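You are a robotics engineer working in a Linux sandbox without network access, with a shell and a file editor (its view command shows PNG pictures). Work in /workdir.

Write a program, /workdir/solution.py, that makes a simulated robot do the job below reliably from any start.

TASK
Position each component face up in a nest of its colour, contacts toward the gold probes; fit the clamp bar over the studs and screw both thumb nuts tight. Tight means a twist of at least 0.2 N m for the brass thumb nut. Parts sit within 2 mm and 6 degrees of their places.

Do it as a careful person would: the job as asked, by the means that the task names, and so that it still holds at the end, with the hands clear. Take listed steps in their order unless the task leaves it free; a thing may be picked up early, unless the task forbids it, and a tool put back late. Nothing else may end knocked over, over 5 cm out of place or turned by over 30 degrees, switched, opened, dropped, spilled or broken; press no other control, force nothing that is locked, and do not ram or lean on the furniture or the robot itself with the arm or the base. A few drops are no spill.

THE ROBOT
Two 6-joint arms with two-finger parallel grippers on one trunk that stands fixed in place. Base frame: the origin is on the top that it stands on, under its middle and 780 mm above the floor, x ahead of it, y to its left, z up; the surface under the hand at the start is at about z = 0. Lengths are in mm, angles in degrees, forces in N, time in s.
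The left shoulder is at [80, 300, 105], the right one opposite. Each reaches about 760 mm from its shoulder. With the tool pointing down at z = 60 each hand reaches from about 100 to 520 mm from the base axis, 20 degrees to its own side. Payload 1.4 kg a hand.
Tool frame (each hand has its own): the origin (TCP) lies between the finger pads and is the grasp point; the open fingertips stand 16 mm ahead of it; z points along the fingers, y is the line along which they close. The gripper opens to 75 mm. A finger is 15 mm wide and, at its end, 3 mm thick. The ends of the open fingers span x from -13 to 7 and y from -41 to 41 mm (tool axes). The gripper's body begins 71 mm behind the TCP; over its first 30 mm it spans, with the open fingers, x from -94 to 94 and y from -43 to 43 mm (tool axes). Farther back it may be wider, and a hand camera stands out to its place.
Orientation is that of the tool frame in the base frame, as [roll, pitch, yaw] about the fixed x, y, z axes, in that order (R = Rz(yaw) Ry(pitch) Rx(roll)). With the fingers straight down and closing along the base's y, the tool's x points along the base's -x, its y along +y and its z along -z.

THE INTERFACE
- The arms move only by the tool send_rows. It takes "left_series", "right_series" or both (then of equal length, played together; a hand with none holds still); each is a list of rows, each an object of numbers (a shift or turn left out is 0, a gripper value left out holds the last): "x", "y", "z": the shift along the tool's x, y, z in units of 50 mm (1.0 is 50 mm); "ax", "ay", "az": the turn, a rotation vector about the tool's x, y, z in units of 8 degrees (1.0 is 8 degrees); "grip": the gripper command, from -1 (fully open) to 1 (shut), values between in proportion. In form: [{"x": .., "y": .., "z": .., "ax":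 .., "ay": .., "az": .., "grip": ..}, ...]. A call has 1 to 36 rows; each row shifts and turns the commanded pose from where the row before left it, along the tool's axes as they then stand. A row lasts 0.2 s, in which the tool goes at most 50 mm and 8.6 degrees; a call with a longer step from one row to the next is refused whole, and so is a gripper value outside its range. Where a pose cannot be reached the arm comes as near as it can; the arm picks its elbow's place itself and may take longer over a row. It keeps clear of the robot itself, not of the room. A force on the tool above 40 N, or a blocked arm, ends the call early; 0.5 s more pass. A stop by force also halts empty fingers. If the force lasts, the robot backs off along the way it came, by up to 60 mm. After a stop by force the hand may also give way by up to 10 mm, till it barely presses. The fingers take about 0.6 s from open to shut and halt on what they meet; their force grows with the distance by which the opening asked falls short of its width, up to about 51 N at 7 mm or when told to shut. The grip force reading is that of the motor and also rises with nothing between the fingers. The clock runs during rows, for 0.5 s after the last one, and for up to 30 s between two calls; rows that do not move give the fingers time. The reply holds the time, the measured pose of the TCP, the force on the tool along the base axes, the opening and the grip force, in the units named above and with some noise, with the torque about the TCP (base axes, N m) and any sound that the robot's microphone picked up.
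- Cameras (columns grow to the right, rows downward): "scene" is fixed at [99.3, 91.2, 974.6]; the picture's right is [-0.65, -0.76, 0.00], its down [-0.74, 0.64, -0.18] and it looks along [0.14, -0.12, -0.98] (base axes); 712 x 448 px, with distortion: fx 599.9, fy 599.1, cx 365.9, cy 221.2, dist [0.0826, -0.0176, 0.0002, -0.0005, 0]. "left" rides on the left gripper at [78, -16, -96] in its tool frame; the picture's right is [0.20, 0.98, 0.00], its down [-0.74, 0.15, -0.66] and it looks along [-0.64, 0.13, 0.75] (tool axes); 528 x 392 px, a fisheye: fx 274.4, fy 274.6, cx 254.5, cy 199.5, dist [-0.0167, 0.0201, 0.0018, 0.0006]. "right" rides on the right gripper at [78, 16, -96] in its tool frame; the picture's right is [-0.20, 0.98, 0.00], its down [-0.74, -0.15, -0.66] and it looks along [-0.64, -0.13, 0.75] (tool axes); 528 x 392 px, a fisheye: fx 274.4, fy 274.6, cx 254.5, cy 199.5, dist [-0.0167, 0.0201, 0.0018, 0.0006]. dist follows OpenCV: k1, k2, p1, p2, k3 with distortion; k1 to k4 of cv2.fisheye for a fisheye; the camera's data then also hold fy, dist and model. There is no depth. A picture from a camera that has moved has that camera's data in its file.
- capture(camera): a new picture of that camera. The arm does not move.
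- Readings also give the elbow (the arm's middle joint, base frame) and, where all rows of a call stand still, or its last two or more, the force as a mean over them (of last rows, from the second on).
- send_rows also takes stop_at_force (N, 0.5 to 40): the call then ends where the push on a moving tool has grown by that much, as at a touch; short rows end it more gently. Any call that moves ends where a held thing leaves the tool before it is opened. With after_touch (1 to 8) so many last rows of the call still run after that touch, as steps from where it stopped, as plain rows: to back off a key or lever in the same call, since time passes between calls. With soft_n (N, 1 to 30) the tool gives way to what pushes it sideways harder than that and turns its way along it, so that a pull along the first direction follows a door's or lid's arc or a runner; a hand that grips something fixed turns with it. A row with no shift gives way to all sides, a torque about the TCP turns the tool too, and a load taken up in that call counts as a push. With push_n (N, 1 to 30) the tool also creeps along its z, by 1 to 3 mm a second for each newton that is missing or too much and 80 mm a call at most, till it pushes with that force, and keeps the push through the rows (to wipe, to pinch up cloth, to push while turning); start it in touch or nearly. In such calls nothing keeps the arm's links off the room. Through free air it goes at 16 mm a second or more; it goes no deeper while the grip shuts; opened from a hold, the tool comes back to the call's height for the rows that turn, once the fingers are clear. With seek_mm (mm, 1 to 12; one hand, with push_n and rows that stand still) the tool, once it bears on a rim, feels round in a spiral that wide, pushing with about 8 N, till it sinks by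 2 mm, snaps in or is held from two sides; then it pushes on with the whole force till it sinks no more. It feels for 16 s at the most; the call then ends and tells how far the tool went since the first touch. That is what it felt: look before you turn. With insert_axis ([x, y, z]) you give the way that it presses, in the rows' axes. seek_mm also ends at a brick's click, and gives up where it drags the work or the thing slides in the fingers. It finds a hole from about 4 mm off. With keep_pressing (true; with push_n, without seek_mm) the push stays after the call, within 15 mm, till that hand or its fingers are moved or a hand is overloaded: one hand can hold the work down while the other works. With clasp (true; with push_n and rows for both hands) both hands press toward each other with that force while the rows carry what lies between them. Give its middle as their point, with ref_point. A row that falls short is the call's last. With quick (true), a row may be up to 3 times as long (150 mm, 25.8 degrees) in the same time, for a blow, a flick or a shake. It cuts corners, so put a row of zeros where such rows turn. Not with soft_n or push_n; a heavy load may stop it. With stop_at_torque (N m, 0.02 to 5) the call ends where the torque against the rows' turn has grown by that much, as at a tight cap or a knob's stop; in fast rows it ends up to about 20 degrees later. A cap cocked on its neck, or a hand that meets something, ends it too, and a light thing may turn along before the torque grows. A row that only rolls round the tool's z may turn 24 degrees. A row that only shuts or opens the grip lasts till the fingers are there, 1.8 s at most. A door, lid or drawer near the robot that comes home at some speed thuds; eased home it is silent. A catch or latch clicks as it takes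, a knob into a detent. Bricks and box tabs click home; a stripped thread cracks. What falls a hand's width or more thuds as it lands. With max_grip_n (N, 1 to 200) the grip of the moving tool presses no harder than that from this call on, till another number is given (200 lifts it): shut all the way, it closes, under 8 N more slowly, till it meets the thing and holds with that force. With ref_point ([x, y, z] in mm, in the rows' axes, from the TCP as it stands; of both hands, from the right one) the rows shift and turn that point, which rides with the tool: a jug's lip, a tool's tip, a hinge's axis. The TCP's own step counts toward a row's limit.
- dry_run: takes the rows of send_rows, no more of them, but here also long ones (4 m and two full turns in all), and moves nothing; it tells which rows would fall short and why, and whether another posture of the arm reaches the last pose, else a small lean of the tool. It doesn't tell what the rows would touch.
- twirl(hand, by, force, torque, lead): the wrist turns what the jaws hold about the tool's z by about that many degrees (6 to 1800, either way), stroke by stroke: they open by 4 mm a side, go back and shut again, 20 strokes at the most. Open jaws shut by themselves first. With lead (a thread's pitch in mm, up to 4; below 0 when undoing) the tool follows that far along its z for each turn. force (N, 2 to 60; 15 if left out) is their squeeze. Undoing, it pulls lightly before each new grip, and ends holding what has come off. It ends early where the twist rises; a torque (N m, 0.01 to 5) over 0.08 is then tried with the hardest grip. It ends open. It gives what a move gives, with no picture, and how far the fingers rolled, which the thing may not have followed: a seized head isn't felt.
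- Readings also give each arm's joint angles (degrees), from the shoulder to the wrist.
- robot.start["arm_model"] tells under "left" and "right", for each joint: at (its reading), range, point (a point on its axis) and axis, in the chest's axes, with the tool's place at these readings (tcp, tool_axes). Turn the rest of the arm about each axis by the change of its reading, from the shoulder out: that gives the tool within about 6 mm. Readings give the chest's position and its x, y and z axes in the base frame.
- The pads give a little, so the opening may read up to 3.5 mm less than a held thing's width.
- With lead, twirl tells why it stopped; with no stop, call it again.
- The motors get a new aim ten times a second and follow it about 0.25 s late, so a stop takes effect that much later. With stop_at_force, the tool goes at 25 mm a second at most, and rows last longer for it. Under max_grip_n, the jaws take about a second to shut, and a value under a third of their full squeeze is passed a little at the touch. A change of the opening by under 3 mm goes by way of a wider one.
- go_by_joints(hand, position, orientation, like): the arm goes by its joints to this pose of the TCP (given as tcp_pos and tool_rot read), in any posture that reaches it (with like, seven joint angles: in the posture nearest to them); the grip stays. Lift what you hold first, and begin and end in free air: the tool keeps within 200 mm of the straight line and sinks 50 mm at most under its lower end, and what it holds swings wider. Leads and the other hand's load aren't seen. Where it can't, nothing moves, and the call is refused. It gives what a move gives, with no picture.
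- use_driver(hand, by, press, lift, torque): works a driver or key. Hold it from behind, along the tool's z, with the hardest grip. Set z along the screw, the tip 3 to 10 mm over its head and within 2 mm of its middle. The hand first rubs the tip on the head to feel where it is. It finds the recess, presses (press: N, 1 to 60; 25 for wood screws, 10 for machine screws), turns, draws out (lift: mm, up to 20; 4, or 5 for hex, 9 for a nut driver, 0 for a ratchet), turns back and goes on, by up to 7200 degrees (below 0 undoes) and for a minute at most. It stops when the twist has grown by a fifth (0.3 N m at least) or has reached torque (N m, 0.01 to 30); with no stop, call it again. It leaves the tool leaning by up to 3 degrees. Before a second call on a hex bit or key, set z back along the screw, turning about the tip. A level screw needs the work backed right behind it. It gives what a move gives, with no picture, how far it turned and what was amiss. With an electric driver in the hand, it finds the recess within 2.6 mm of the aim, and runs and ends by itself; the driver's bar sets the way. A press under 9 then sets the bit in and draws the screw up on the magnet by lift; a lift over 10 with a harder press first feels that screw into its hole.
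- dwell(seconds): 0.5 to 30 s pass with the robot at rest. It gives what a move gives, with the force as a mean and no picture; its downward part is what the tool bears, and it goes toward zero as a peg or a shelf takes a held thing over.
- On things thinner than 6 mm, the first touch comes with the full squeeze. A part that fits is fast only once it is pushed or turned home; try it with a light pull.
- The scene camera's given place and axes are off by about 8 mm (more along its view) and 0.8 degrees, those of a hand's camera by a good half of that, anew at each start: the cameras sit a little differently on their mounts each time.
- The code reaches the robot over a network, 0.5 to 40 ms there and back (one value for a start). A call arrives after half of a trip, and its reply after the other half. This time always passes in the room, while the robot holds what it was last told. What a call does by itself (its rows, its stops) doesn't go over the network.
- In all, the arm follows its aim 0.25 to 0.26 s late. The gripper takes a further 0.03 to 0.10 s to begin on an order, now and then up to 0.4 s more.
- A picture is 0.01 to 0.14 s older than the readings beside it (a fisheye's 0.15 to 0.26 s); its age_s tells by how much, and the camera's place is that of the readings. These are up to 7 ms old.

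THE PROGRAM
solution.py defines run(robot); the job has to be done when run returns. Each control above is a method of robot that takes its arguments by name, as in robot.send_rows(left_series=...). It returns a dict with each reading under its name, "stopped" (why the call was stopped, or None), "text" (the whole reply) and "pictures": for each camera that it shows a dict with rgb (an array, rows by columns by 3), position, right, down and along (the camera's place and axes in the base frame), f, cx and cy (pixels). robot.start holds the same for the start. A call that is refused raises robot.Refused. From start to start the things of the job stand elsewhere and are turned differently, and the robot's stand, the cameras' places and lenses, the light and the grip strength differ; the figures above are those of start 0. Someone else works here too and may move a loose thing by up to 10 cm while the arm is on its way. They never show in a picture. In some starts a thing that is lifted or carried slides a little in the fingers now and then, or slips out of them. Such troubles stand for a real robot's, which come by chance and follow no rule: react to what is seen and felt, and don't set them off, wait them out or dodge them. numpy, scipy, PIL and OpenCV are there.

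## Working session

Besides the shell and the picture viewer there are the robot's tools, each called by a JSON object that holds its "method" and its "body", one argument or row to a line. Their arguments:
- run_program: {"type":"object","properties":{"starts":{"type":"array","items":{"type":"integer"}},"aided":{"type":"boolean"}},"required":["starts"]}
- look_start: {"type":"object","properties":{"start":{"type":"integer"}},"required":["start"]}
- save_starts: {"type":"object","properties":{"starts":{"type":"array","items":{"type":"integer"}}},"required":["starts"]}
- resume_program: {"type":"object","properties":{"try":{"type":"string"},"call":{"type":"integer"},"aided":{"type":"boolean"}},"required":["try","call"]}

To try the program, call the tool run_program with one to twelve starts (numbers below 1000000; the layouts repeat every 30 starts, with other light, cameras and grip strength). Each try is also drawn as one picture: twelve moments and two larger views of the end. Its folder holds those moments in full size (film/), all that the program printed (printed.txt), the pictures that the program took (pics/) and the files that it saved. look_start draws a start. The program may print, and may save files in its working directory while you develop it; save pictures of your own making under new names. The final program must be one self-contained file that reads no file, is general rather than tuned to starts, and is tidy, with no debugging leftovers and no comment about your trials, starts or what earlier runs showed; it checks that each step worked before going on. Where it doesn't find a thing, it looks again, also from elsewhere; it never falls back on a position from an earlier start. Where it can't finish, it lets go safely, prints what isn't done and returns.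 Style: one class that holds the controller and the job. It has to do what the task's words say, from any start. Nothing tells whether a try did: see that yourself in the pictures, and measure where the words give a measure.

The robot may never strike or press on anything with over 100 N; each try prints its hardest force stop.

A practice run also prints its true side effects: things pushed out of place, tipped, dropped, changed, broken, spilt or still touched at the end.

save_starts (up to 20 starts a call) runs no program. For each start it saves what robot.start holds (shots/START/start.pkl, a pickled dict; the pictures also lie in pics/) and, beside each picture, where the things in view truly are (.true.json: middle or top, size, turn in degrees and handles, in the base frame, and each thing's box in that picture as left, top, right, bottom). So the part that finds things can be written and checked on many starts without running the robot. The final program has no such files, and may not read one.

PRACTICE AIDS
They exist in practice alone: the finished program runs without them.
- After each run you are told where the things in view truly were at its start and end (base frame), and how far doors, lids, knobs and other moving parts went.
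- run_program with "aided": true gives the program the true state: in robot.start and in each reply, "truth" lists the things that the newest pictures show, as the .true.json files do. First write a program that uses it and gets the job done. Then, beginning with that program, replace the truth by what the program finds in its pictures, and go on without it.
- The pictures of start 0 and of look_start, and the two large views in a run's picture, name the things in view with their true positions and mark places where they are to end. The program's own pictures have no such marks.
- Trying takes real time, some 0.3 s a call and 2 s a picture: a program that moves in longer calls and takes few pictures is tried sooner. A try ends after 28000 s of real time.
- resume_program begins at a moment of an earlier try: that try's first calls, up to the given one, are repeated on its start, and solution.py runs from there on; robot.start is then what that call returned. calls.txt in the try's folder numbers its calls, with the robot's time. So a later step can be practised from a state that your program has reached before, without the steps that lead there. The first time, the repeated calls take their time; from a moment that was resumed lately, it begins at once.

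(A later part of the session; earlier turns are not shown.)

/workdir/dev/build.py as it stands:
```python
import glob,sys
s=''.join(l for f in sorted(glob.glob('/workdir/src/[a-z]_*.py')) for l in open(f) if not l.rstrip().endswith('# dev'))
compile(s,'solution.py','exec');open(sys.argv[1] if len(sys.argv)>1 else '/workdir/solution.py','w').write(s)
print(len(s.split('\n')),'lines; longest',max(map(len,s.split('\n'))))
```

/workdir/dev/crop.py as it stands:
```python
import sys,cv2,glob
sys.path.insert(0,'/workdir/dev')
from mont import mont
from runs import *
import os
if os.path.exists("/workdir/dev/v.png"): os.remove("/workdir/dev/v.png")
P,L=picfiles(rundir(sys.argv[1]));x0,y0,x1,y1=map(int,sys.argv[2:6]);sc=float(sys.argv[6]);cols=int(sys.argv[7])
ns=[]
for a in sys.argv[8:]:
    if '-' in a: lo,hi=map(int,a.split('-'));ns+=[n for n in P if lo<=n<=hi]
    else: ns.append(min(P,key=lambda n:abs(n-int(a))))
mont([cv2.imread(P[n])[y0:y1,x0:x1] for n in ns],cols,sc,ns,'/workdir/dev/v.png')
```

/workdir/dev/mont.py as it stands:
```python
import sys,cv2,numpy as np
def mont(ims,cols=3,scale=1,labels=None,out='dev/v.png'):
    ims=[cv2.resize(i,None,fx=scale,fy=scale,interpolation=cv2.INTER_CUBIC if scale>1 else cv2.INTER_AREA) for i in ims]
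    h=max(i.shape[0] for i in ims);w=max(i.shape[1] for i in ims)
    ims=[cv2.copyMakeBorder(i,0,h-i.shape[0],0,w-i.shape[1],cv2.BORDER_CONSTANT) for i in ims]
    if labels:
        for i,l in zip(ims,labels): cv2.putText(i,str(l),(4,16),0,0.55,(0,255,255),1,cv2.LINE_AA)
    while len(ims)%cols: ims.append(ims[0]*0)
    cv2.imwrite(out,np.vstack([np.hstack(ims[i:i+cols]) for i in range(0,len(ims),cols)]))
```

```bash
cd /workdir; W=220 dev/lg 054_start99 525 620 | head -70
```

```text
[530 593]   plan []
[530 593]   plan [('l', 300, 0, 0, 0, 0, 36, 0.02, (29, 0.0), 20, 43), ('l', 240, 0, 0, 0, 0, 36, 0.02, (29, 0.09), 20, 42), ('l', 210, 0, 0, 0, 0, 12, 0.03, (29, 0.15), 20, 41), ('l', 60, 0, 0, 0, 0, 35, 0.03, (11, 0.14
[531 593]   chosen ('l', 300, 0, 0, 0, 0, 36, 0.02, (29, 0.0), 20, 43)
[535 602]   pick 1 [293.89 161.97  -2.75   0.68   0.18 -65.45] 0.94
[538 605]   pick 1 [290.67 162.78   1.98  -0.81   0.83 -64.81] 0.96
[541 607]   pick 1 [290.27 163.35   3.39  -1.43   1.57 -63.78] 0.88
[542 608]    settle [-1.8  -0.31 -1.26 -0.02 -0.23  0.29]
[543 609]    settle [-0.83 -0.27  0.95  0.09 -0.14  0.19]
[544 610]    settle [-0.3   0.21  0.73 -0.13 -0.03 -0.  ]
[545 611]   width 24.4 57.9
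[549 617]    in hand [ 0.07 -0.13 -0.4   0.02  1.3  -0.01] 0.966 0.966 24.4
[549 617]    wide 0.69 0.7
[549 617]    fixture [-1.79 -0.82  1.7   0.26  0.32 -0.15] 0.69 59
[549 617]   AIM 0
[553 620]    in hand [-0.1   0.13 -0.04  0.11  0.58  0.07] 0.958 0.958 24.4
[553 620]    wide 0.65 0.65
[553 620]    fixture [ 1.03 -1.01  2.88 -0.05  0.92 -0.07] 0.65 52
[553 620]     felt [ 4.5   6.66 13.62] [0.8, -1.2, 4.0] T65/0
[557 624]    in hand [-0.04 -0.02 -0.25  0.    0.68  0.04] 0.948 0.948 24.4
[557 624]    wide 0.59 0.57
[557 624]    fixture [ 2.25 -1.94  3.25 -0.16  0.92  0.  ] 0.59 45
[557 624] TROUBLE tightening a thumb nut the fixture is not where it was
[558 625]    SYNC [-0.81  1.24 -4.39 -0.71 -0.19 -0.12]
[560 626]   spot [130. -15.   0.  -0.  -0. -90.] (22, 10, 0, 0.12) False
[564 631]   blocked 0.0
[565 633]   lower [-0.18 -0.54 11.35] [0.3, -1.1, 0.3]
[566 635]   lower [-0.48 -0.5   3.91] [0.3, -1.7, 5.0]
[569 638]    SYNC [ 0.   -0.82 -3.62 -0.1  -0.44  0.  ]
[573 645] scene [247.53 -72.41   0.     0.     0.    89.11]
[573 645] bins [(array([250., 255.]), array([410., 370.]))]
[573 645] FIT thumb nut
[574 645] scene [247.53 -72.41   0.     0.     0.    89.11]
[574 645] bins [(array([250., 255.]), array([410., 370.]))]
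[578 652]   lookout [129.48 -15.65   3.91] left
[578 652]    cand [130.57 -17.93  -0.13  -0.4   -0.23 -89.79] 0.94
[578 652]    cand [130.72 -18.23  -0.72  -0.02   0.     0.  ] 0.94
[578 652]    cand [130.62 -17.94  -0.26  -0.01  -0.   -89.79] 0.94
[587 652]   plan []
[587 652]   plan [('l', 0, 0, 0, 0, 0, 31, 0.0, (30, 0.01), 20, 44), ('l', 330, 0, 0, 0, 0, 32, 0.01, (31, 0.04), 20, 44), ('l', 30, 0, 0, 0, 0, 32, 0.02, (25, 0.08), 20, 42), ('l', 120, 0, 0, 0, 0, 10, 0.01, (26, 0.06),
[588 652]    dry d fall short: row 5, 6 (row 5: the arm would meet the robot's body; short by 8.0 mm and 0.0 degrees; another posture of the arm reaches the last pose)
[589 652]    dry ort: row 4, 6, 7, 8, 9 (row 4: the arm would meet the robot's body; short by 7.0 mm and 0.0 degrees; another posture of the arm reaches the last pose)
[590 652]   chosen ('l', 30, 0, 0, 0, 0, 32, 0.02, (25, 0.08), 20, 42)
[594 658]   pick 1 [132.76 -15.91  -0.31   0.81  -0.26 -55.79] 0.95
[597 661]   pick 1 [130.79 -15.49   1.62  -0.65  -0.12 -54.6 ] 0.96
[600 663]   pick 1 [129.1  -14.64   3.88  -0.87   1.65 -51.95] 0.95
[601 664]    settle [ 0.49  0.64 -0.36  0.01  0.12 -0.13]
[602 665]   width 24.6 58.0
[603 667]    SYNC [-0.03 -0.79 -4.61  0.23 -0.64  0.14]
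[607 672]    in hand [-0.03 -0.01  0.64  0.29  0.02  0.03] 0.964 0.964 24.6
[607 672]    fixture [-0.88 -1.8   0.96 -0.22  0.18  0.14] 0.9 88
[607 672]   AIM 0
[611 675]    in hand [-0.39  0.14  0.52  0.36 -0.32  0.03] 0.966 0.966 24.6
[611 675]    fixture [-1.51 -1.45  0.7  -0.39  0.25  0.12] 0.91 87
[611 675]     felt [ 3.39  3.76 14.38] [0.7, -2.4, 6.0] T65/1
[611 675]     held [-0.99  0.18  7.84]
[614 677]    in hand [-0.72 -0.17  0.89  0.28  0.02  0.01] 0.965 0.965 24.6
[614 677]    fixture [-1.5  -0.86  1.48 -0.3   0.22  0.08] 0.9 89
[617 680]    in hand [-0.21  0.06  0.07  0.38  0.23  0.09] 0.967 0.967 24.6
[617 680]    fixture [-1.31 -1.22  1.29 -0.34  0.15  0.09] 0.9 90
```

```bash
cd /workdir; W=200 dev/lg 054_start90 786 900 dry | head -50; python3 dev/crop.py 054_start99 0 0 528 392 1.4 2 549 557 607 611
```

```text
[794 891]   plan []
[794 891]   plan [('l', 300, 0, 0, 0, 0, 26, 0.03, (15, 0.2), 15, 38), ('l', 330, 0, 0, 0, 0, 25, 0.03, (15, 0.2), 15, 38), ('l', 270, 0, 0, 0, 0, 26, 0.03, (9, 0.2), 15, 36), ('l', 30, 0, 0, 0, 0, 17
[818 891]   plan [('l', 300, 0, 0, 0, 0, 26, 0.03, (15, 0.2), 15, 38), ('l', 300, 0, 0, 0, 0, 26, 0.03, (15, 0.2), 15, 38), ('l', 330, 0, 0, 0, 0, 25, 0.03, (15, 0.2), 15, 38), ('l', 330, 0, 0, 0, 0, 
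[887 891]   chosen ('l', 300, 0, 9, 0, -13, 27, 0.03, (17, 0.2), None, 0)
[892 942]   pick 1 [164.68 260.09  -2.67   2.23  -1.43  -6.11] 0.94
[895 945]   pick 1 [162.72 258.84  -1.35   0.41   0.1   -4.82] 0.98
[898 947]   pick 1 [161.74 258.29  -0.88   0.38   1.    -4.22] 0.98
[899 948]    settle [ 0.27  0.25 -0.4   0.24 -0.16 -0.14]
[900 950]   width 25.0 51.0
```

View /workdir/dev/v.png

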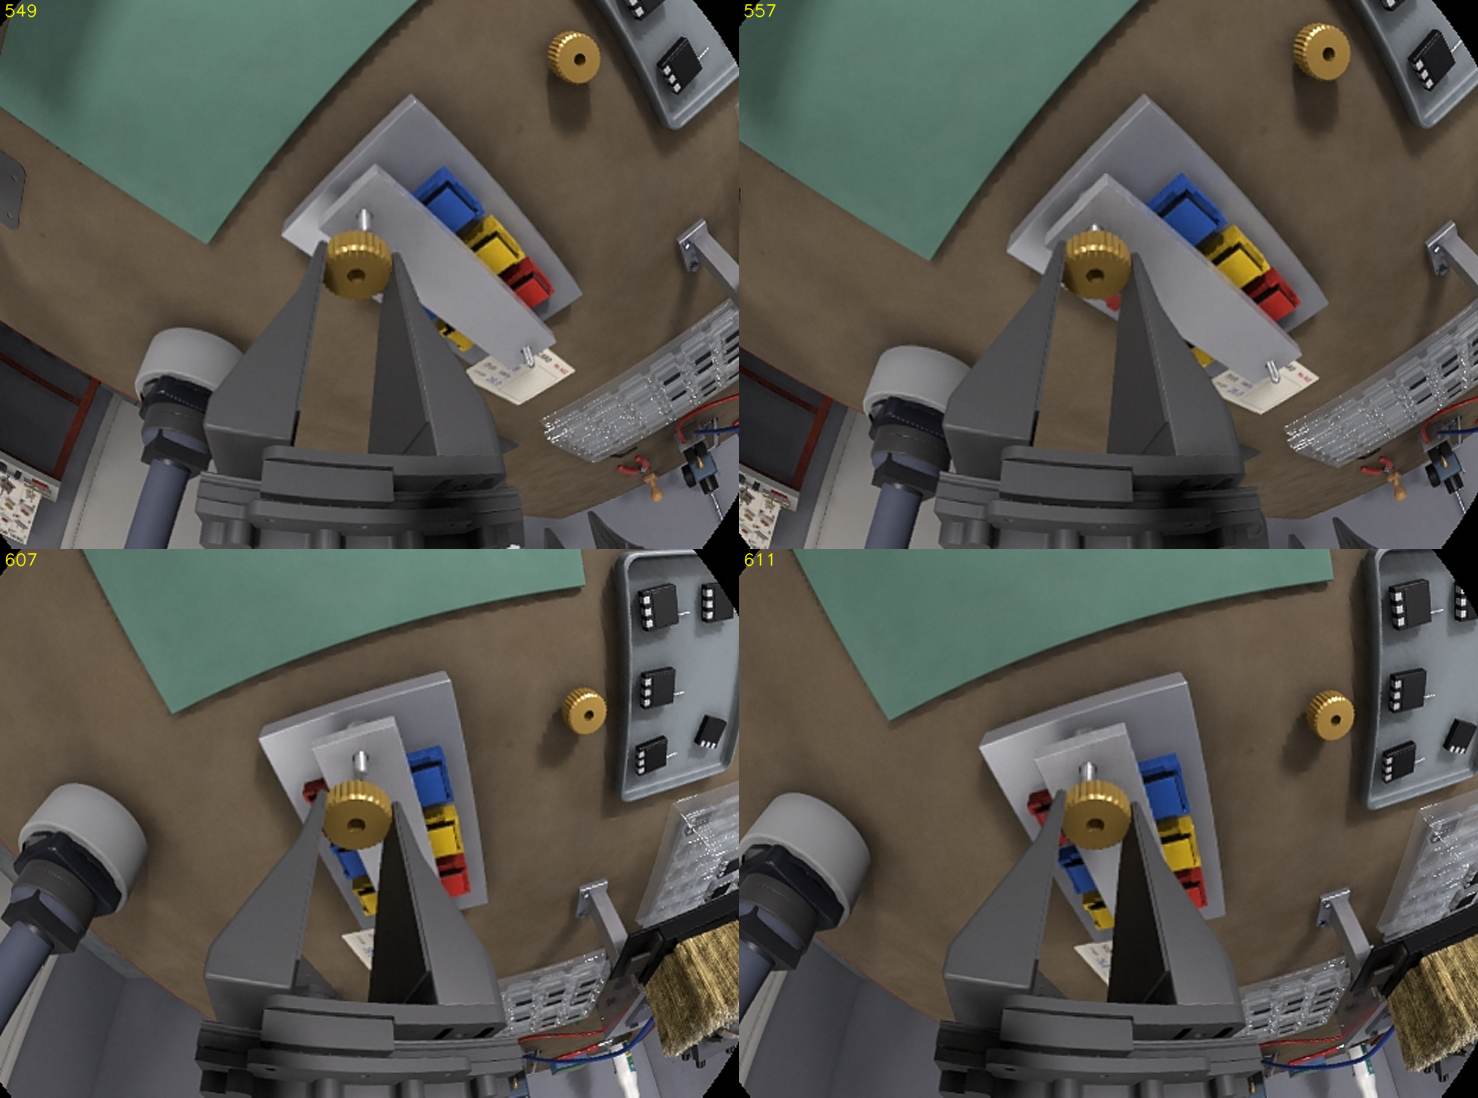

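```bash
cd /workdir && python3 dev/build.py && python3 -m py_compile solution.py && cp solution.py dev/built_v17.py && rm -rf dev/src_v17 && cp -r src dev/src_v17 && diff dev/built_v16.py dev/built_v17.py
```

```text
1849 lines; longest 119
769c769
<         if blob.short < 45 or blob.long < 80 or blob.fill < 0.45:
---
>         if blob.short < 45 or blob.long < 80 or blob.fill < 0.25:
```

{"method": "run_program", "body": {
  "starts": [107,108,109,110,111,112,114,25,26,27,28,29],
  "aided": false
}}

```text
start 107: the program ran to its end; ended at 1137 s after 874 calls; force stops 0; side effects: none; picture: runs/055_start107/film.png
truly, at the start (base frame, mm): test fixture middle [262.0, -58.0, 29.0], turned 90.0 degrees; red component middle [453.0, 157.0, 3.0], turned 20.0 degrees; blue component middle [251.0, 347.0, 3.0], turned 179.0 degrees; yellow component middle [272.0, 206.0, 7.0], turned -125.0 degrees; blue component middle [285.0, 256.0, 7.0], turned -120.0 degrees; yellow component middle [210.0, 229.0, 7.0], turned 169.0 degrees; red component middle [212.0, 102.0, 7.0], turned 108.0 degrees; clamp bar middle [388.0, 169.0, 9.0], turned -93.0 degrees; brass thumb nut middle [329.0, 192.0, 13.0], turned 107.0 degrees; brass thumb nut middle [357.0, 5.0, 9.0], turned -122.0 degrees; finished component middle [401.0, -325.0, 27.0], turned -90.0 degrees; finished component middle [358.0, -325.0, 27.0], turned -89.0 degrees; finished component middle [444.0, -324.0, 27.0], turned -90.0 degrees; finished component middle [401.0, -358.0, 27.0], turned -89.0 degrees; good bin middle [360.0, 360.0, 30.0], turned -88.0 degrees; finished component middle [444.0, -357.0, 27.0], turned -89.0 degrees
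truly, at the end (base frame, mm): test fixture middle [262.0, -58.0, 29.0], turned 90.0 degrees; red component middle [240.0, -17.0, 29.0], turned 90.0 degrees; blue component middle [240.0, -100.0, 30.0], turned 90.0 degrees; yellow component middle [240.0, -58.0, 29.0], turned 90.0 degrees; blue component middle [284.0, -58.0, 29.0], turned -90.0 degrees; yellow component middle [285.0, -16.0, 29.0], turned -90.0 degrees; red component middle [284.0, -100.0, 30.0], turned -90.0 degrees; clamp bar middle [262.0, -59.0, 38.0], turned 90.0 degrees; brass thumb nut middle [262.0, -134.0, 52.0], turned 2.0 degrees; brass thumb nut middle [262.0, 18.0, 51.0], turned 145.0 degrees; hex key middle [225.0, -590.0, 3.0], turned -75.0 degrees; finished component middle [315.0, -391.0, 10.0], turned -89.0 degrees; reject bin middle [360.0, 490.0, 30.0], turned -90.0 degrees; upper front blister tray middle [337.0, -391.0, 26.0], turned -90.0 degrees; blister tray middle [337.0, -391.0, 9.0], turned -90.0 degrees; good bin middle [360.0, 360.0, 30.0], turned -88.0 degrees
truly, parts that move: second near bristle tuft turns from 0 (shut) to 50 (open) degrees: -0 at the start, -0 to -0 on the way, -0 at the end; first near bristle tuft turns from 0 (shut) to 50 (open) degrees: 0 at the start, 0 to 0 on the way, 0 at the end; first near bristle tips slides from 0 (shut) to 28 (open) mm: -0 at the start, -0 to -0 on the way, -0 at the end; first left bristle tuft turns from 0 (shut) to 50 (open) degrees: 0 at the start, 0 to 0 on the way, 0 at the end; parts scale tare button slides from 0 (shut) to 2 (open) mm: -0 at the start, -0 to -0 on the way, -0 at the end; first left bristle tips slides from 0 (shut) to 28 (open) mm: -0 at the start, -0 to -0 on the way, -0 at the end; second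 near bristle tips slides from 0 (shut) to 28 (open) mm: -0 at the start, -0 to -0 on the way, -0 at the end
seating a blue component: the hand did not get to it
Done.

start 108: the program ran to its end; ended at 1480 s after 1211 calls; force stops 0; side effects: none; picture: runs/055_start108/film.png
truly, at the start (base frame, mm): test fixture middle [310.0, 48.0, 28.0], turned -4.0 degrees; red component middle [259.0, 237.0, 7.0], turned 27.0 degrees; blue component middle [217.0, 397.0, 3.0], turned -175.0 degrees; yellow component middle [284.0, 298.0, 7.0], turned -162.0 degrees; blue component middle [272.0, 190.0, 7.0], turned -102.0 degrees; yellow component middle [224.0, 307.0, 7.0], turned -70.0 degrees; red component middle [254.0, 353.0, 6.0], turned -18.0 degrees; clamp bar middle [390.0, 248.0, 9.0], turned -90.0 degrees; brass thumb nut middle [326.0, 230.0, 13.0], turned 81.0 degrees; brass thumb nut middle [330.0, 177.0, 13.0], turned 31.0 degrees; finished component middle [401.0, -308.0, 27.0], turned -89.0 degrees; finished component middle [401.0, -275.0, 27.0], turned -90.0 degrees; finished component middle [358.0, -275.0, 27.0], turned -89.0 degrees; finished component middle [444.0, -307.0, 27.0], turned -89.0 degrees; finished component middle [444.0, -274.0, 27.0], turned -90.0 degrees; finished component middle [358.0, -341.0, 27.0], turned -88.0 degrees
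truly, at the end (base frame, mm): test fixture middle [310.0, 49.0, 28.0], turned -4.0 degrees; red component middle [267.0, 29.0, 29.0], turned 176.0 degrees; blue component middle [270.0, 74.0, 29.0], turned -4.0 degrees; yellow component middle [351.0, 23.0, 29.0], turned 176.0 degrees; blue component middle [309.0, 26.0, 29.0], turned 176.0 degrees; yellow component middle [312.0, 71.0, 29.0], turned -4.0 degrees; red component middle [354.0, 68.0, 29.0], turned -4.0 degrees; clamp bar middle [310.0, 48.0, 38.0], turned 176.0 degrees; brass thumb nut middle [386.0, 43.0, 51.0], turned 50.0 degrees; brass thumb nut middle [235.0, 54.0, 51.0], turned 122.0 degrees; hex key middle [225.0, -540.0, 3.0], turned -75.0 degrees; finished component middle [315.0, -341.0, 10.0], turned -89.0 degrees; upper front blister tray middle [337.0, -341.0, 26.0], turned -90.0 degrees; pliers middle [217.0, -731.0, 8.0], turned -86.0 degrees; reject bin middle [360.0, 540.0, 30.0], turned -90.0 degrees; good bin middle [359.0, 410.0, 30.0], turned -89.0 degrees
truly, parts that move: first near bristle tuft turns from 0 (shut) to 50 (open) degrees: 0 at the start, 0 to 0 on the way, 0 at the end; first near bristle tips slides from 0 (shut) to 28 (open) mm: -0 at the start, -0 to -0 on the way, -0 at the end; first left bristle tuft turns from 0 (shut) to 50 (open) degrees: 0 at the start, 0 to 0 on the way, 0 at the end; first left bristle tips slides from 0 (shut) to 28 (open) mm: -0 at the start, -0 to -0 on the way, -0 at the end; second near bristle tuft turns from 0 (shut) to 50 (open) degrees: -0 at the start, -0 to -0 on the way, -0 at the end; second near bristle tips slides from 0 (shut) to 28 (open) mm: -0 at the start, -0 to -0 on the way, -0 at the end
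seating a yellow component: it is not in the fingers
Done.

start 109: the program ran to its end; ended at 1065 s after 853 calls; force stops 0; side effects: none; picture: runs/055_start109/film.png
truly, at the start (base frame, mm): test fixture middle [226.0, 70.0, 28.0], turned 45.0 degrees; red component middle [246.0, 444.0, 3.0], turned 20.0 degrees; blue component middle [365.0, 97.0, 3.0], turned -48.0 degrees; yellow component middle [222.0, 259.0, 7.0], turned 175.0 degrees; blue component middle [293.0, 212.0, 7.0], turned -139.0 degrees; yellow component middle [213.0, 358.0, 7.0], turned 8.0 degrees; red component middle [315.0, 265.0, 7.0], turned 11.0 degrees; clamp bar middle [390.0, 298.0, 9.0], turned -90.0 degrees; brass thumb nut middle [390.0, 158.0, 9.0], turned 92.0 degrees; brass thumb nut middle [337.0, 364.0, 13.0], turned -56.0 degrees; finished component middle [401.0, -324.0, 27.0], turned -91.0 degrees; finished component middle [401.0, -258.0, 27.0], turned -89.0 degrees; finished component middle [358.0, -291.0, 27.0], turned -88.0 degrees; air hose middle [439.0, -383.0, 82.0]; finished component middle [444.0, -290.0, 27.0], turned -88.0 degrees; finished component middle [401.0, -357.0, 27.0], turned -90.0 degrees
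truly, at the end (base frame, mm): test fixture middle [226.0, 70.0, 28.0], turned 45.0 degrees; red component middle [240.0, 115.0, 29.0], turned 44.0 degrees; blue component middle [181.0, 56.0, 29.0], turned 45.0 degrees; yellow component middle [272.0, 83.0, 29.0], turned -135.0 degrees; blue component middle [242.0, 54.0, 29.0], turned -136.0 degrees; yellow component middle [210.0, 86.0, 29.0], turned 45.0 degrees; red component middle [212.0, 25.0, 29.0], turned -135.0 degrees; clamp bar middle [226.0, 70.0, 38.0], turned 45.0 degrees; brass thumb nut middle [280.0, 124.0, 51.0], turned -131.0 degrees; brass thumb nut middle [172.0, 16.0, 51.0], turned 50.0 degrees; hex key middle [225.0, -490.0, 3.0], turned -75.0 degrees; pliers middle [217.0, -681.0, 8.0], turned -86.0 degrees; good bin middle [360.0, 460.0, 30.0], turned -88.0 degrees; reject bin middle [360.0, 590.0, 30.0], turned -90.0 degrees; parts mat middle [300.0, 298.0, 2.0], turned -90.0 degrees; finished component middle [315.0, -291.0, 10.0], turned -89.0 degrees
truly, parts that move: first near bristle tuft turns from 0 (shut) to 50 (open) degrees: 0 at the start, 0 to 0 on the way, 0 at the end; first near bristle tips slides from 0 (shut) to 28 (open) mm: -0 at the start, -0 to -0 on the way, -0 at the end; pressure knob turns from 0 (shut) to 280 (open) degrees: 200 at the start, 200 to 200 on the way, 200 at the end; first left bristle tuft turns from 0 (shut) to 50 (open) degrees: 0 at the start, 0 to 0 on the way, 0 at the end; second near bristle tuft turns from 0 (shut) to 50 (open) degrees: -0 at the start, -0 to -0 on the way, -0 at the end; first left bristle tips slides from 0 (shut) to 28 (open) mm: -0 at the start, -0 to -0 on the way, -0 at the end; parts scale tare button slides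 from 0 (shut) to 2 (open) mm: -0 at the start, -0 to -0 on the way, -0 at the end
seating a blue component: it is no longer where it was seen
Done.

start 110: the program ran to its end; ended at 1154 s after 880 calls; force stops 0; side effects: none; picture: runs/055_start110/film.png
truly, at the start (base frame, mm): test fixture middle [244.0, -27.0, 28.0], turned -83.0 degrees; red component middle [390.0, 17.0, 3.0], turned -158.0 degrees; blue component middle [222.0, 102.0, 7.0], turned -113.0 degrees; yellow component middle [228.0, 252.0, 7.0], turned 158.0 degrees; blue component middle [263.0, 198.0, 7.0], turned -26.0 degrees; yellow component middle [325.0, 124.0, 7.0], turned -174.0 degrees; red component middle [472.0, 155.0, 3.0], turned 106.0 degrees; clamp bar middle [390.0, 198.0, 9.0], turned -90.0 degrees; brass thumb nut middle [248.0, 345.0, 9.0], turned -122.0 degrees; brass thumb nut middle [327.0, 164.0, 13.0], turned -90.0 degrees; finished component middle [401.0, -325.0, 27.0], turned -90.0 degrees; finished component middle [358.0, -325.0, 27.0], turned -89.0 degrees; finished component middle [444.0, -324.0, 27.0], turned -90.0 degrees; finished component middle [401.0, -358.0, 27.0], turned -89.0 degrees; second near bristle tips middle [464.0, -188.0, 147.0], slid to -0.0 (shut 0.0, open 28.0); second near bristle tuft middle [464.0, -188.0, 115.0], turned to -0.0 degrees (shut 0.0, open 50.0)
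truly, at the end (base frame, mm): test fixture middle [244.0, -27.0, 28.0], turned -83.0 degrees; red component middle [271.0, -67.0, 29.0], turned -83.0 degrees; blue component middle [261.0, 17.0, 29.0], turned -83.0 degrees; yellow component middle [227.0, -72.0, 29.0], turned 97.0 degrees; blue component middle [222.0, -30.0, 29.0], turned 97.0 degrees; yellow component middle [266.0, -24.0, 29.0], turned -83.0 degrees; red component middle [217.0, 12.0, 29.0], turned 97.0 degrees; clamp bar middle [244.0, -28.0, 38.0], turned 97.0 degrees; brass thumb nut middle [253.0, -103.0, 51.0], turned -114.0 degrees; brass thumb nut middle [235.0, 48.0, 51.0], turned 22.0 degrees; hex key middle [225.0, -590.0, 3.0], turned -75.0 degrees; finished component middle [315.0, -391.0, 10.0], turned -89.0 degrees; upper front blister tray middle [337.0, -391.0, 26.0], turned -90.0 degrees; blister tray middle [337.0, -391.0, 9.0], turned -90.0 degrees; reject bin middle [360.0, 490.0, 30.0], turned -90.0 degrees; finished component middle [358.0, -391.0, 27.0], turned -88.0 degrees
truly, parts that move: second near bristle tips slides from 0 (shut) to 28 (open) mm: -0 at the start, -0 to -0 on the way, -0 at the end; second near bristle tuft turns from 0 (shut) to 50 (open) degrees: -0 at the start, -0 to -0 on the way, -0 at the end; first near bristle tuft turns from 0 (shut) to 50 (open) degrees: 0 at the start, 0 to 0 on the way, 0 at the end; reset button slides from 0 (shut) to 4 (open) mm: -0 at the start, -0 to -0 on the way, -0 at the end; first near bristle tips slides from 0 (shut) to 28 (open) mm: -0 at the start, -0 to -0 on the way, -0 at the end; first left bristle tuft turns from 0 (shut) to 50 (open) degrees: 0 at the start, 0 to 0 on the way, 0 at the end; first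 left bristle tips slides from 0 (shut) to 28 (open) mm: -0 at the start, -0 to -0 on the way, -0 at the end
Done.

start 111: the program ran to its end; ended at 1272 s after 1013 calls; force stops 0; side effects: none; picture: runs/055_start111/film.png
truly, at the start (base frame, mm): test fixture middle [298.0, -135.0, 28.0], turned 74.0 degrees; red component middle [173.0, 93.0, 7.0], turned -1.0 degrees; blue component middle [183.0, 223.0, 7.0], turned 70.0 degrees; yellow component middle [254.0, 230.0, 7.0], turned -90.0 degrees; blue component middle [181.0, -57.0, 3.0], turned -51.0 degrees; yellow component middle [176.0, 290.0, 3.0], turned -46.0 degrees; red component middle [263.0, 79.0, 7.0], turned 177.0 degrees; clamp bar middle [340.0, 148.0, 9.0], turned -90.0 degrees; brass thumb nut middle [275.0, 124.0, 13.0], turned -76.0 degrees; brass thumb nut middle [311.0, 11.0, 9.0], turned 81.0 degrees; second near bristle tuft middle [414.0, -238.0, 115.0], turned to -0.0 degrees (shut 0.0, open 50.0); second near bristle tips middle [414.0, -238.0, 147.0], slid to -0.0 (shut 0.0, open 28.0); finished component middle [308.0, -375.0, 27.0], turned -89.0 degrees; parts scale tare button middle [464.0, 345.0, 19.0], slid to -0.0 (shut 0.0, open 2.0); good bin middle [310.0, 310.0, 30.0], turned -88.0 degrees; finished component middle [351.0, -375.0, 27.0], turned -90.0 degrees
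truly, at the end (base frame, mm): test fixture middle [298.0, -135.0, 28.0], turned 74.0 degrees; red component middle [308.0, -182.0, 29.0], turned -106.0 degrees; blue component middle [264.0, -169.0, 29.0], turned 74.0 degrees; yellow component middle [331.0, -101.0, 29.0], turned -106.0 degrees; blue component middle [319.0, -141.0, 29.0], turned -107.0 degrees; yellow component middle [276.0, -129.0, 29.0], turned 74.0 degrees; red component middle [288.0, -88.0, 29.0], turned 73.0 degrees; clamp bar middle [298.0, -135.0, 38.0], turned 74.0 degrees; brass thumb nut middle [319.0, -62.0, 51.0], turned 32.0 degrees; brass thumb nut middle [276.0, -208.0, 51.0], turned 7.0 degrees; finished component middle [265.0, -441.0, 10.0], turned -89.0 degrees; upper front blister tray middle [287.0, -441.0, 26.0], turned -90.0 degrees; hex key middle [175.0, -640.0, 3.0], turned -75.0 degrees; blister tray middle [287.0, -441.0, 9.0], turned -90.0 degrees; reject bin middle [310.0, 440.0, 30.0], turned -90.0 degrees; finished component middle [308.0, -441.0, 27.0], turned -88.0 degrees
truly, parts that move: second near bristle tuft turns from 0 (shut) to 50 (open) degrees: -0 at the start, -0 to -0 on the way, -0 at the end; second near bristle tips slides from 0 (shut) to 28 (open) mm: -0 at the start, -0 to -0 on the way, -0 at the end; parts scale tare button slides from 0 (shut) to 2 (open) mm: -0 at the start, -0 to -0 on the way, -0 at the end; first near bristle tuft turns from 0 (shut) to 50 (open) degrees: 0 at the start, -0.5 to 0 on the way, 0 at the end; first near bristle tips slides from 0 (shut) to 28 (open) mm: -0 at the start, -0 to -0 on the way, -0 at the end; first left bristle tuft turns from 0 (shut) to 50 (open) degrees: 0 at the start, 0 to 0 on the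 way, 0 at the end; first left bristle tips slides from 0 (shut) to 28 (open) mm: -0 at the start, -0 to -0 on the way, -0 at the end
seating a blue component: it is no longer where it was seen
seating a yellow component: the hand did not get to it
Done.

start 112: the program ran to its end; ended at 1182 s after 922 calls; force stops 0; side effects: none; picture: runs/055_start112/film.png
truly, at the start (base frame, mm): test fixture middle [246.0, 140.0, 28.0], turned -109.0 degrees; red component middle [320.0, 271.0, 7.0], turned 179.0 degrees; blue component middle [223.0, 306.0, 7.0], turned -29.0 degrees; yellow component middle [360.0, 217.0, 3.0], turned 10.0 degrees; blue component middle [322.0, 420.0, 7.0], turned -86.0 degrees; yellow component middle [213.0, 408.0, 7.0], turned 8.0 degrees; red component middle [270.0, 348.0, 7.0], turned 122.0 degrees; clamp bar middle [390.0, 348.0, 9.0], turned -90.0 degrees; brass thumb nut middle [210.0, 495.0, 9.0], turned 150.0 degrees; brass thumb nut middle [321.0, 326.0, 13.0], turned -91.0 degrees; air hose middle [439.0, -333.0, 82.0]; finished component middle [401.0, -307.0, 27.0], turned -90.0 degrees; finished component middle [401.0, -274.0, 27.0], turned -91.0 degrees; finished component middle [444.0, -306.0, 27.0], turned -91.0 degrees; finished component middle [358.0, -241.0, 27.0], turned -88.0 degrees; finished component middle [444.0, -240.0, 27.0], turned -88.0 degrees
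truly, at the end (base frame, mm): test fixture middle [246.0, 140.0, 28.0], turned -110.0 degrees; red component middle [254.0, 93.0, 29.0], turned -109.0 degrees; blue component middle [281.0, 172.0, 29.0], turned -110.0 degrees; yellow component middle [211.0, 108.0, 29.0], turned 70.0 degrees; blue component middle [225.0, 147.0, 29.0], turned 70.0 degrees; yellow component middle [267.0, 133.0, 29.0], turned -109.0 degrees; red component middle [239.0, 187.0, 29.0], turned 71.0 degrees; clamp bar middle [246.0, 140.0, 38.0], turned 71.0 degrees; brass thumb nut middle [221.0, 68.0, 51.0], turned -53.0 degrees; brass thumb nut middle [272.0, 212.0, 51.0], turned 154.0 degrees; hex key middle [225.0, -440.0, 3.0], turned -75.0 degrees; pliers middle [217.0, -631.0, 8.0], turned -86.0 degrees; pressure needle middle [308.0, -630.0, 84.0], turned to 135.0 degrees (shut 0.0, open 270.0); parts mat middle [300.0, 348.0, 2.0], turned -90.0 degrees; pressure knob middle [350.0, -630.0, 112.0], turned to 200.0 degrees (shut 0.0, open 280.0); good bin middle [360.0, 510.0, 30.0], turned -88.0 degrees
truly, parts that move: pressure knob turns from 0 (shut) to 280 (open) degrees: 200 at the start, 200 to 200 on the way, 200 at the end; first near bristle tuft turns from 0 (shut) to 50 (open) degrees: 0 at the start, 0 to 0 on the way, 0 at the end; first near bristle tips slides from 0 (shut) to 28 (open) mm: -0 at the start, -0 to -0 on the way, -0 at the end; first left bristle tuft turns from 0 (shut) to 50 (open) degrees: 0 at the start, 0 to 0 on the way, 0 at the end; parts scale tare button slides from 0 (shut) to 2 (open) mm: -0 at the start, -0 to -0 on the way, -0 at the end; second near bristle tuft turns from 0 (shut) to 50 (open) degrees: -0 at the start, -0 to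 -0 on the way, -0 at the end; first left bristle tips slides from 0 (shut) to 28 (open) mm: -0 at the start, -0 to -0 on the way, -0 at the end; second near bristle tips slides from 0 (shut) to 28 (open) mm: -0 at the start, -0 to -0 on the way, -0 at the end
seating a blue component: it is not in the fingers
fitting the clamp bar: it is not in the fingers
Done.

start 114: the program ran to its end; ended at 1065 s after 838 calls; force stops 0; side effects: none; picture: runs/055_start114/film.png
truly, at the start (base frame, mm): test fixture middle [185.0, 36.0, 28.0], turned -4.0 degrees; red component middle [321.0, 84.0, 3.0], turned -108.0 degrees; blue component middle [164.0, 132.0, 3.0], turned 175.0 degrees; yellow component middle [425.0, 200.0, 3.0], turned -24.0 degrees; blue component middle [214.0, 314.0, 7.0], turned 92.0 degrees; yellow component middle [188.0, 379.0, 3.0], turned 39.0 degrees; red component middle [220.0, 248.0, 7.0], turned 122.0 degrees; clamp bar middle [340.0, 248.0, 9.0], turned -90.0 degrees; brass thumb nut middle [277.0, 234.0, 13.0], turned 127.0 degrees; brass thumb nut middle [280.0, 180.0, 13.0], turned 91.0 degrees; finished component middle [394.0, -307.0, 27.0], turned -89.0 degrees; finished component middle [394.0, -274.0, 27.0], turned -90.0 degrees; finished component middle [394.0, -340.0, 27.0], turned -88.0 degrees; finished component middle [351.0, -308.0, 27.0], turned -89.0 degrees; finished component middle [351.0, -275.0, 27.0], turned -90.0 degrees; ink pad middle [460.0, 295.0, 8.0], turned -90.0 degrees
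truly, at the end (base frame, mm): test fixture middle [185.0, 36.0, 28.0], turned -4.0 degrees; red component middle [142.0, 17.0, 29.0], turned 176.0 degrees; blue component middle [183.0, 14.0, 29.0], turned 176.0 degrees; yellow component middle [186.0, 58.0, 29.0], turned -4.0 degrees; blue component middle [145.0, 61.0, 29.0], turned -4.0 degrees; yellow component middle [225.0, 11.0, 29.0], turned 176.0 degrees; red component middle [228.0, 56.0, 29.0], turned -4.0 degrees; clamp bar middle [186.0, 35.0, 38.0], turned 176.0 degrees; brass thumb nut middle [261.0, 31.0, 51.0], turned -111.0 degrees; brass thumb nut middle [109.0, 41.0, 51.0], turned 176.0 degrees; hex key middle [175.0, -540.0, 3.0], turned -75.0 degrees; reject bin middle [310.0, 540.0, 30.0], turned -90.0 degrees; finished component middle [265.0, -341.0, 10.0], turned -89.0 degrees; good bin middle [310.0, 410.0, 30.0], turned -88.0 degrees; upper front blister tray middle [287.0, -341.0, 26.0], turned -90.0 degrees; blister tray middle [287.0, -341.0, 9.0], turned -90.0 degrees
truly, parts that move: first near bristle tuft turns from 0 (shut) to 50 (open) degrees: 0 at the start, 0 to 0 on the way, 0 at the end; first near bristle tips slides from 0 (shut) to 28 (open) mm: -0 at the start, -0 to -0 on the way, -0 at the end; second near bristle tuft turns from 0 (shut) to 50 (open) degrees: -0 at the start, -0 to -0 on the way, -0 at the end; second near bristle tips slides from 0 (shut) to 28 (open) mm: -0 at the start, -0 to -0 on the way, -0 at the end; first left bristle tuft turns from 0 (shut) to 50 (open) degrees: 0 at the start, 0 to 0 on the way, 0 at the end; first left bristle tips slides from 0 (shut) to 28 (open) mm: -0 at the start, -0 to -0 on the way, -0 at the end; second left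 bristle tuft turns from 0 (shut) to 50 (open) degrees: 0 at the start, 0 to 0 on the way, 0 at the end; reset button slides from 0 (shut) to 4 (open) mm: -0 at the start, -0 to -0 on the way, -0 at the end
Done.

start 25: the program ran to its end; ended at 1006 s after 776 calls; force stops 0; side effects: none; picture: runs/055_start25/film.png
truly, at the start (base frame, mm): test fixture middle [231.0, -61.0, 29.0], turned 86.0 degrees; red component middle [322.0, 202.0, 7.0], turned 100.0 degrees; blue component middle [324.0, 75.0, 3.0], turned 109.0 degrees; yellow component middle [218.0, 309.0, 5.0], turned -22.0 degrees; blue component middle [222.0, 100.0, 7.0], turned 55.0 degrees; yellow component middle [277.0, 131.0, 7.0], turned -96.0 degrees; red component middle [254.0, 177.0, 7.0], turned -65.0 degrees; clamp bar middle [390.0, 198.0, 9.0], turned -90.0 degrees; brass thumb nut middle [328.0, 143.0, 13.0], turned -17.0 degrees; brass thumb nut middle [384.0, 0.0, 9.0], turned -122.0 degrees; finished component middle [401.0, -325.0, 27.0], turned -90.0 degrees; finished component middle [358.0, -325.0, 27.0], turned -89.0 degrees; finished component middle [444.0, -324.0, 27.0], turned -90.0 degrees; finished component middle [401.0, -358.0, 27.0], turned -89.0 degrees; good bin middle [360.0, 360.0, 30.0], turned -88.0 degrees; finished component middle [444.0, -357.0, 27.0], turned -89.0 degrees
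truly, at the end (base frame, mm): test fixture middle [232.0, -61.0, 29.0], turned 86.0 degrees; red component middle [212.0, -18.0, 29.0], turned 86.0 degrees; blue component middle [254.0, -63.0, 29.0], turned -94.0 degrees; yellow component middle [209.0, -59.0, 29.0], turned 86.0 degrees; blue component middle [207.0, -101.0, 30.0], turned 86.0 degrees; yellow component middle [257.0, -20.0, 29.0], turned -94.0 degrees; red component middle [251.0, -104.0, 30.0], turned -94.0 degrees; clamp bar middle [232.0, -61.0, 38.0], turned 86.0 degrees; brass thumb nut middle [226.0, -137.0, 52.0], turned -137.0 degrees; brass thumb nut middle [237.0, 15.0, 51.0], turned -157.0 degrees; hex key middle [225.0, -590.0, 3.0], turned -75.0 degrees; finished component middle [315.0, -391.0, 10.0], turned -89.0 degrees; upper front blister tray middle [337.0, -391.0, 26.0], turned -90.0 degrees; blister tray middle [337.0, -391.0, 9.0], turned -90.0 degrees; reject bin middle [360.0, 490.0, 30.0], turned -90.0 degrees; finished component middle [358.0, -391.0, 27.0], turned -88.0 degrees
truly, parts that move: second near bristle tuft turns from 0 (shut) to 50 (open) degrees: -0 at the start, -0 to -0 on the way, -0 at the end; first near bristle tuft turns from 0 (shut) to 50 (open) degrees: 0 at the start, 0 to 0 on the way, 0 at the end; first near bristle tips slides from 0 (shut) to 28 (open) mm: -0 at the start, -0 to -0 on the way, -0 at the end; first left bristle tuft turns from 0 (shut) to 50 (open) degrees: 0 at the start, 0 to 0 on the way, 0 at the end; first left bristle tips slides from 0 (shut) to 28 (open) mm: -0 at the start, -0 to -0 on the way, -0 at the end; second near bristle tips slides from 0 (shut) to 28 (open) mm: -0 at the start, -0 to -0 on the way, -0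 at the end
Done.

start 26: the program ran to its end; ended at 1150 s after 839 calls; force stops 0; side effects: none; picture: runs/055_start26/film.png
truly, at the start (base frame, mm): test fixture middle [197.0, -63.0, 28.0], turned -65.0 degrees; red component middle [286.0, 138.0, 7.0], turned -41.0 degrees; blue component middle [220.0, 206.0, 7.0], turned -161.0 degrees; yellow component middle [172.0, 163.0, 7.0], turned 99.0 degrees; blue component middle [317.0, 11.0, 3.0], turned -173.0 degrees; yellow component middle [184.0, 281.0, 3.0], turned 108.0 degrees; red component middle [238.0, 153.0, 7.0], turned 91.0 degrees; clamp bar middle [340.0, 148.0, 9.0], turned -90.0 degrees; brass thumb nut middle [164.0, 95.0, 13.0], turned 117.0 degrees; brass thumb nut middle [341.0, -46.0, 9.0], turned 115.0 degrees; second near bristle tuft middle [414.0, -238.0, 115.0], turned to -0.0 degrees (shut 0.0, open 50.0); second near bristle tips middle [414.0, -238.0, 147.0], slid to -0.0 (shut 0.0, open 28.0); finished component middle [308.0, -375.0, 27.0], turned -89.0 degrees; finished component middle [351.0, -375.0, 27.0], turned -90.0 degrees; parts scale tare button middle [464.0, 345.0, 19.0], slid to -0.0 (shut 0.0, open 2.0); first near bristle tuft middle [414.0, -206.0, 115.0], turned to 0.0 degrees (shut 0.0, open 50.0)
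truly, at the end (base frame, mm): test fixture middle [197.0, -63.0, 28.0], turned -65.0 degrees; red component middle [159.0, -34.0, 29.0], turned 115.0 degrees; blue component middle [200.0, -16.0, 29.0], turned -65.0 degrees; yellow component middle [194.0, -111.0, 29.0], turned 116.0 degrees; blue component middle [177.0, -72.0, 29.0], turned 115.0 degrees; yellow component middle [217.0, -53.0, 29.0], turned -65.0 degrees; red component middle [235.0, -92.0, 29.0], turned -65.0 degrees; clamp bar middle [197.0, -64.0, 38.0], turned -66.0 degrees; brass thumb nut middle [165.0, 6.0, 51.0], turned -76.0 degrees; brass thumb nut middle [229.0, -132.0, 51.0], turned 43.0 degrees; finished component middle [265.0, -441.0, 10.0], turned -89.0 degrees; upper front blister tray middle [287.0, -441.0, 26.0], turned -90.0 degrees; blister tray middle [287.0, -441.0, 9.0], turned -90.0 degrees; reject bin middle [310.0, 440.0, 30.0], turned -90.0 degrees; finished component middle [308.0, -441.0, 27.0], turned -88.0 degrees; hex key middle [175.0, -640.0, 3.0], turned -75.0 degrees
truly, parts that move: second near bristle tuft turns from 0 (shut) to 50 (open) degrees: -0 at the start, -0 to -0 on the way, -0 at the end; second near bristle tips slides from 0 (shut) to 28 (open) mm: -0 at the start, -0 to -0 on the way, -0 at the end; parts scale tare button slides from 0 (shut) to 2 (open) mm: -0 at the start, -0 to -0 on the way, -0 at the end; first near bristle tuft turns from 0 (shut) to 50 (open) degrees: 0 at the start, 0 to 0 on the way, 0 at the end; first near bristle tips slides from 0 (shut) to 28 (open) mm: -0 at the start, -0 to -0 on the way, -0 at the end; first left bristle tuft turns from 0 (shut) to 50 (open) degrees: 0 at the start, 0 to 0 on the way, 0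 at the end
seating a red component: it is no longer where it was seen
Done.

start 27: the program ran to its end; ended at 1036 s after 824 calls; force stops 0; side effects: none; picture: runs/055_start27/film.png
truly, at the start (base frame, mm): test fixture middle [236.0, 70.0, 28.0], turned 167.0 degrees; red component middle [212.0, 188.0, 7.0], turned -66.0 degrees; blue component middle [294.0, 321.0, 7.0], turned 87.0 degrees; yellow component middle [228.0, 381.0, 3.0], turned 119.0 degrees; blue component middle [272.0, 190.0, 7.0], turned -102.0 degrees; yellow component middle [213.0, 308.0, 7.0], turned 8.0 degrees; red component middle [215.0, 248.0, 7.0], turned 33.0 degrees; clamp bar middle [390.0, 248.0, 9.0], turned -90.0 degrees; brass thumb nut middle [316.0, 256.0, 13.0], turned -96.0 degrees; brass thumb nut middle [404.0, 117.0, 9.0], turned 40.0 degrees; finished component middle [401.0, -308.0, 27.0], turned -89.0 degrees; finished component middle [401.0, -275.0, 27.0], turned -90.0 degrees; finished component middle [358.0, -275.0, 27.0], turned -89.0 degrees; finished component middle [444.0, -307.0, 27.0], turned -89.0 degrees; finished component middle [444.0, -274.0, 27.0], turned -90.0 degrees; finished component middle [358.0, -341.0, 27.0], turned -88.0 degrees
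truly, at the end (base frame, mm): test fixture middle [236.0, 70.0, 28.0], turned 167.0 degrees; red component middle [189.0, 58.0, 29.0], turned 167.0 degrees; blue component middle [241.0, 92.0, 29.0], turned -13.0 degrees; yellow component middle [200.0, 102.0, 29.0], turned -13.0 degrees; blue component middle [271.0, 39.0, 29.0], turned 166.0 degrees; yellow component middle [231.0, 49.0, 29.0], turned 167.0 degrees; red component middle [281.0, 82.0, 29.0], turned -13.0 degrees; clamp bar middle [235.0, 70.0, 38.0], turned 167.0 degrees; brass thumb nut middle [310.0, 53.0, 51.0], turned -157.0 degrees; brass thumb nut middle [162.0, 88.0, 51.0], turned -10.0 degrees; hex key middle [225.0, -540.0, 3.0], turned -75.0 degrees; finished component middle [315.0, -341.0, 10.0], turned -89.0 degrees; upper front blister tray middle [337.0, -341.0, 26.0], turned -90.0 degrees; reject bin middle [360.0, 540.0, 30.0], turned -90.0 degrees; blister tray middle [337.0, -341.0, 9.0], turned -90.0 degrees; pliers middle [217.0, -731.0, 8.0], turned -86.0 degrees
truly, parts that move: first near bristle tuft turns from 0 (shut) to 50 (open) degrees: 0 at the start, 0 to 0 on the way, 0 at the end; first near bristle tips slides from 0 (shut) to 28 (open) mm: -0 at the start, -0 to -0 on the way, -0 at the end; second near bristle tuft turns from 0 (shut) to 50 (open) degrees: -0 at the start, -0 to -0 on the way, -0 at the end
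Done.

start 28: the program ran to its end; ended at 1079 s after 798 calls; force stops 0; side effects: none; picture: runs/055_start28/film.png
truly, at the start (base frame, mm): test fixture middle [220.0, -27.0, 28.0], turned 158.0 degrees; red component middle [368.0, -9.0, 3.0], turned 179.0 degrees; blue component middle [216.0, 224.0, 7.0], turned 176.0 degrees; yellow component middle [402.0, 61.0, 3.0], turned -104.0 degrees; blue component middle [330.0, 115.0, 7.0], turned -20.0 degrees; yellow component middle [476.0, 151.0, 3.0], turned 137.0 degrees; red component middle [259.0, 270.0, 7.0], turned 148.0 degrees; clamp bar middle [390.0, 198.0, 9.0], turned -90.0 degrees; brass thumb nut middle [239.0, 120.0, 13.0], turned 71.0 degrees; brass thumb nut middle [355.0, 65.0, 9.0], turned 96.0 degrees; finished component middle [401.0, -325.0, 27.0], turned -90.0 degrees; finished component middle [358.0, -325.0, 27.0], turned -89.0 degrees; finished component middle [444.0, -324.0, 27.0], turned -90.0 degrees; finished component middle [401.0, -358.0, 27.0], turned -89.0 degrees; good bin middle [360.0, 360.0, 30.0], turned -88.0 degrees; finished component middle [444.0, -357.0, 27.0], turned -89.0 degrees
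truly, at the end (base frame, mm): test fixture middle [220.0, -27.0, 28.0], turned 158.0 degrees; red component middle [172.0, -32.0, 29.0], turned 158.0 degrees; blue component middle [228.0, -7.0, 29.0], turned -22.0 degrees; yellow component middle [211.0, -48.0, 29.0], turned 158.0 degrees; blue component middle [250.0, -64.0, 29.0], turned 158.0 degrees; yellow component middle [189.0, 9.0, 29.0], turned -22.0 degrees; red component middle [266.0, -23.0, 29.0], turned -22.0 degrees; clamp bar middle [220.0, -28.0, 38.0], turned 158.0 degrees; brass thumb nut middle [149.0, 1.0, 51.0], turned -134.0 degrees; brass thumb nut middle [290.0, -56.0, 51.0], turned -130.0 degrees; hex key middle [225.0, -590.0, 3.0], turned -75.0 degrees; reject bin middle [360.0, 490.0, 30.0], turned -90.0 degrees; finished component middle [315.0, -391.0, 10.0], turned -89.0 degrees; upper front blister tray middle [337.0, -391.0, 26.0], turned -90.0 degrees; blister tray middle [337.0, -391.0, 9.0], turned -90.0 degrees; good bin middle [358.0, 362.0, 30.0], turned -90.0 degrees
truly, parts that move: second near bristle tuft turns from 0 (shut) to 50 (open) degrees: -0 at the start, -0 to -0 on the way, -0 at the end; first left bristle tuft turns from 0 (shut) to 50 (open) degrees: 0 at the start, 0 to 0 on the way, 0 at the end; first near bristle tuft turns from 0 (shut) to 50 (open) degrees: 0 at the start, 0 to 0 on the way, 0 at the end; reset button slides from 0 (shut) to 4 (open) mm: -0 at the start, -0 to -0 on the way, -0 at the end; first near bristle tips slides from 0 (shut) to 28 (open) mm: -0 at the start, -0 to -0 on the way, -0 at the end; first left bristle tips slides from 0 (shut) to 28 (open) mm: -0 at the start, -0 to -0 on the way, -0 at the end
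seating a red component: it is no longer where it was seen
Done.

start 29: the program ran to its end; ended at 1095 s after 880 calls; force stops 0; side effects: none; picture: runs/055_start29/film.png
truly, at the start (base frame, mm): test fixture middle [295.0, -12.0, 29.0], turned 0.0 degrees; red component middle [451.0, 210.0, 3.0], turned -7.0 degrees; blue component middle [270.0, 306.0, 7.0], turned -161.0 degrees; yellow component middle [223.0, 312.0, 7.0], turned 126.0 degrees; blue component middle [321.0, 260.0, 7.0], turned 70.0 degrees; yellow component middle [225.0, 397.0, 3.0], turned -69.0 degrees; red component middle [315.0, 305.0, 7.0], turned -112.0 degrees; clamp bar middle [390.0, 248.0, 9.0], turned -90.0 degrees; brass thumb nut middle [213.0, 236.0, 13.0], turned 27.0 degrees; brass thumb nut middle [327.0, 214.0, 13.0], turned -90.0 degrees; finished component middle [401.0, -308.0, 27.0], turned -89.0 degrees; finished component middle [401.0, -275.0, 27.0], turned -90.0 degrees; finished component middle [358.0, -275.0, 27.0], turned -89.0 degrees; finished component middle [444.0, -307.0, 27.0], turned -89.0 degrees; finished component middle [444.0, -274.0, 27.0], turned -90.0 degrees; finished component middle [358.0, -341.0, 27.0], turned -88.0 degrees
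truly, at the end (base frame, mm): test fixture middle [295.0, -11.0, 29.0], turned 0.0 degrees; red component middle [336.0, 11.0, 29.0], turned 0.0 degrees; blue component middle [295.0, -33.0, 29.0], turned -180.0 degrees; yellow component middle [336.0, -34.0, 29.0], turned -180.0 degrees; blue component middle [253.0, 11.0, 30.0], turned 0.0 degrees; yellow component middle [295.0, 11.0, 29.0], turned 0.0 degrees; red component middle [252.0, -34.0, 30.0], turned 180.0 degrees; clamp bar middle [294.0, -12.0, 38.0], turned -180.0 degrees; brass thumb nut middle [371.0, -11.0, 51.0], turned 165.0 degrees; brass thumb nut middle [219.0, -11.0, 52.0], turned 33.0 degrees; hex key middle [225.0, -540.0, 3.0], turned -75.0 degrees; finished component middle [315.0, -341.0, 10.0], turned -89.0 degrees; reject bin middle [360.0, 540.0, 30.0], turned -90.0 degrees; good bin middle [360.0, 410.0, 30.0], turned -88.0 degrees; pliers middle [217.0, -731.0, 8.0], turned -86.0 degrees; upper front blister tray middle [337.0, -341.0, 26.0], turned -90.0 degrees
truly, parts that move: first near bristle tuft turns from 0 (shut) to 50 (open) degrees: 0 at the start, 0 to 0 on the way, -0 at the end; first near bristle tips slides from 0 (shut) to 28 (open) mm: -0 at the start, -0 to -0 on the way, -0 at the end; first left bristle tuft turns from 0 (shut) to 50 (open) degrees: 0 at the start, 0 to 0 on the way, 0 at the end; first left bristle tips slides from 0 (shut) to 28 (open) mm: -0 at the start, -0 to -0 on the way, -0 at the end; second near bristle tuft turns from 0 (shut) to 50 (open) degrees: -0 at the start, -0 to -0 on the way, -0 at the end; second near bristle tips slides from 0 (shut) to 28 (open) mm: -0 at the start, -0 to -0 on the way, -0 at the end; pressure knob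 turns from 0 (shut) to 280 (open) degrees: 200 at the start, 200 to 200 on the way, 200 at the end; pressure needle turns from 0 (shut) to 270 (open) degrees: 135 at the start, 135 to 135 on the way, 135 at the end
Done.
```

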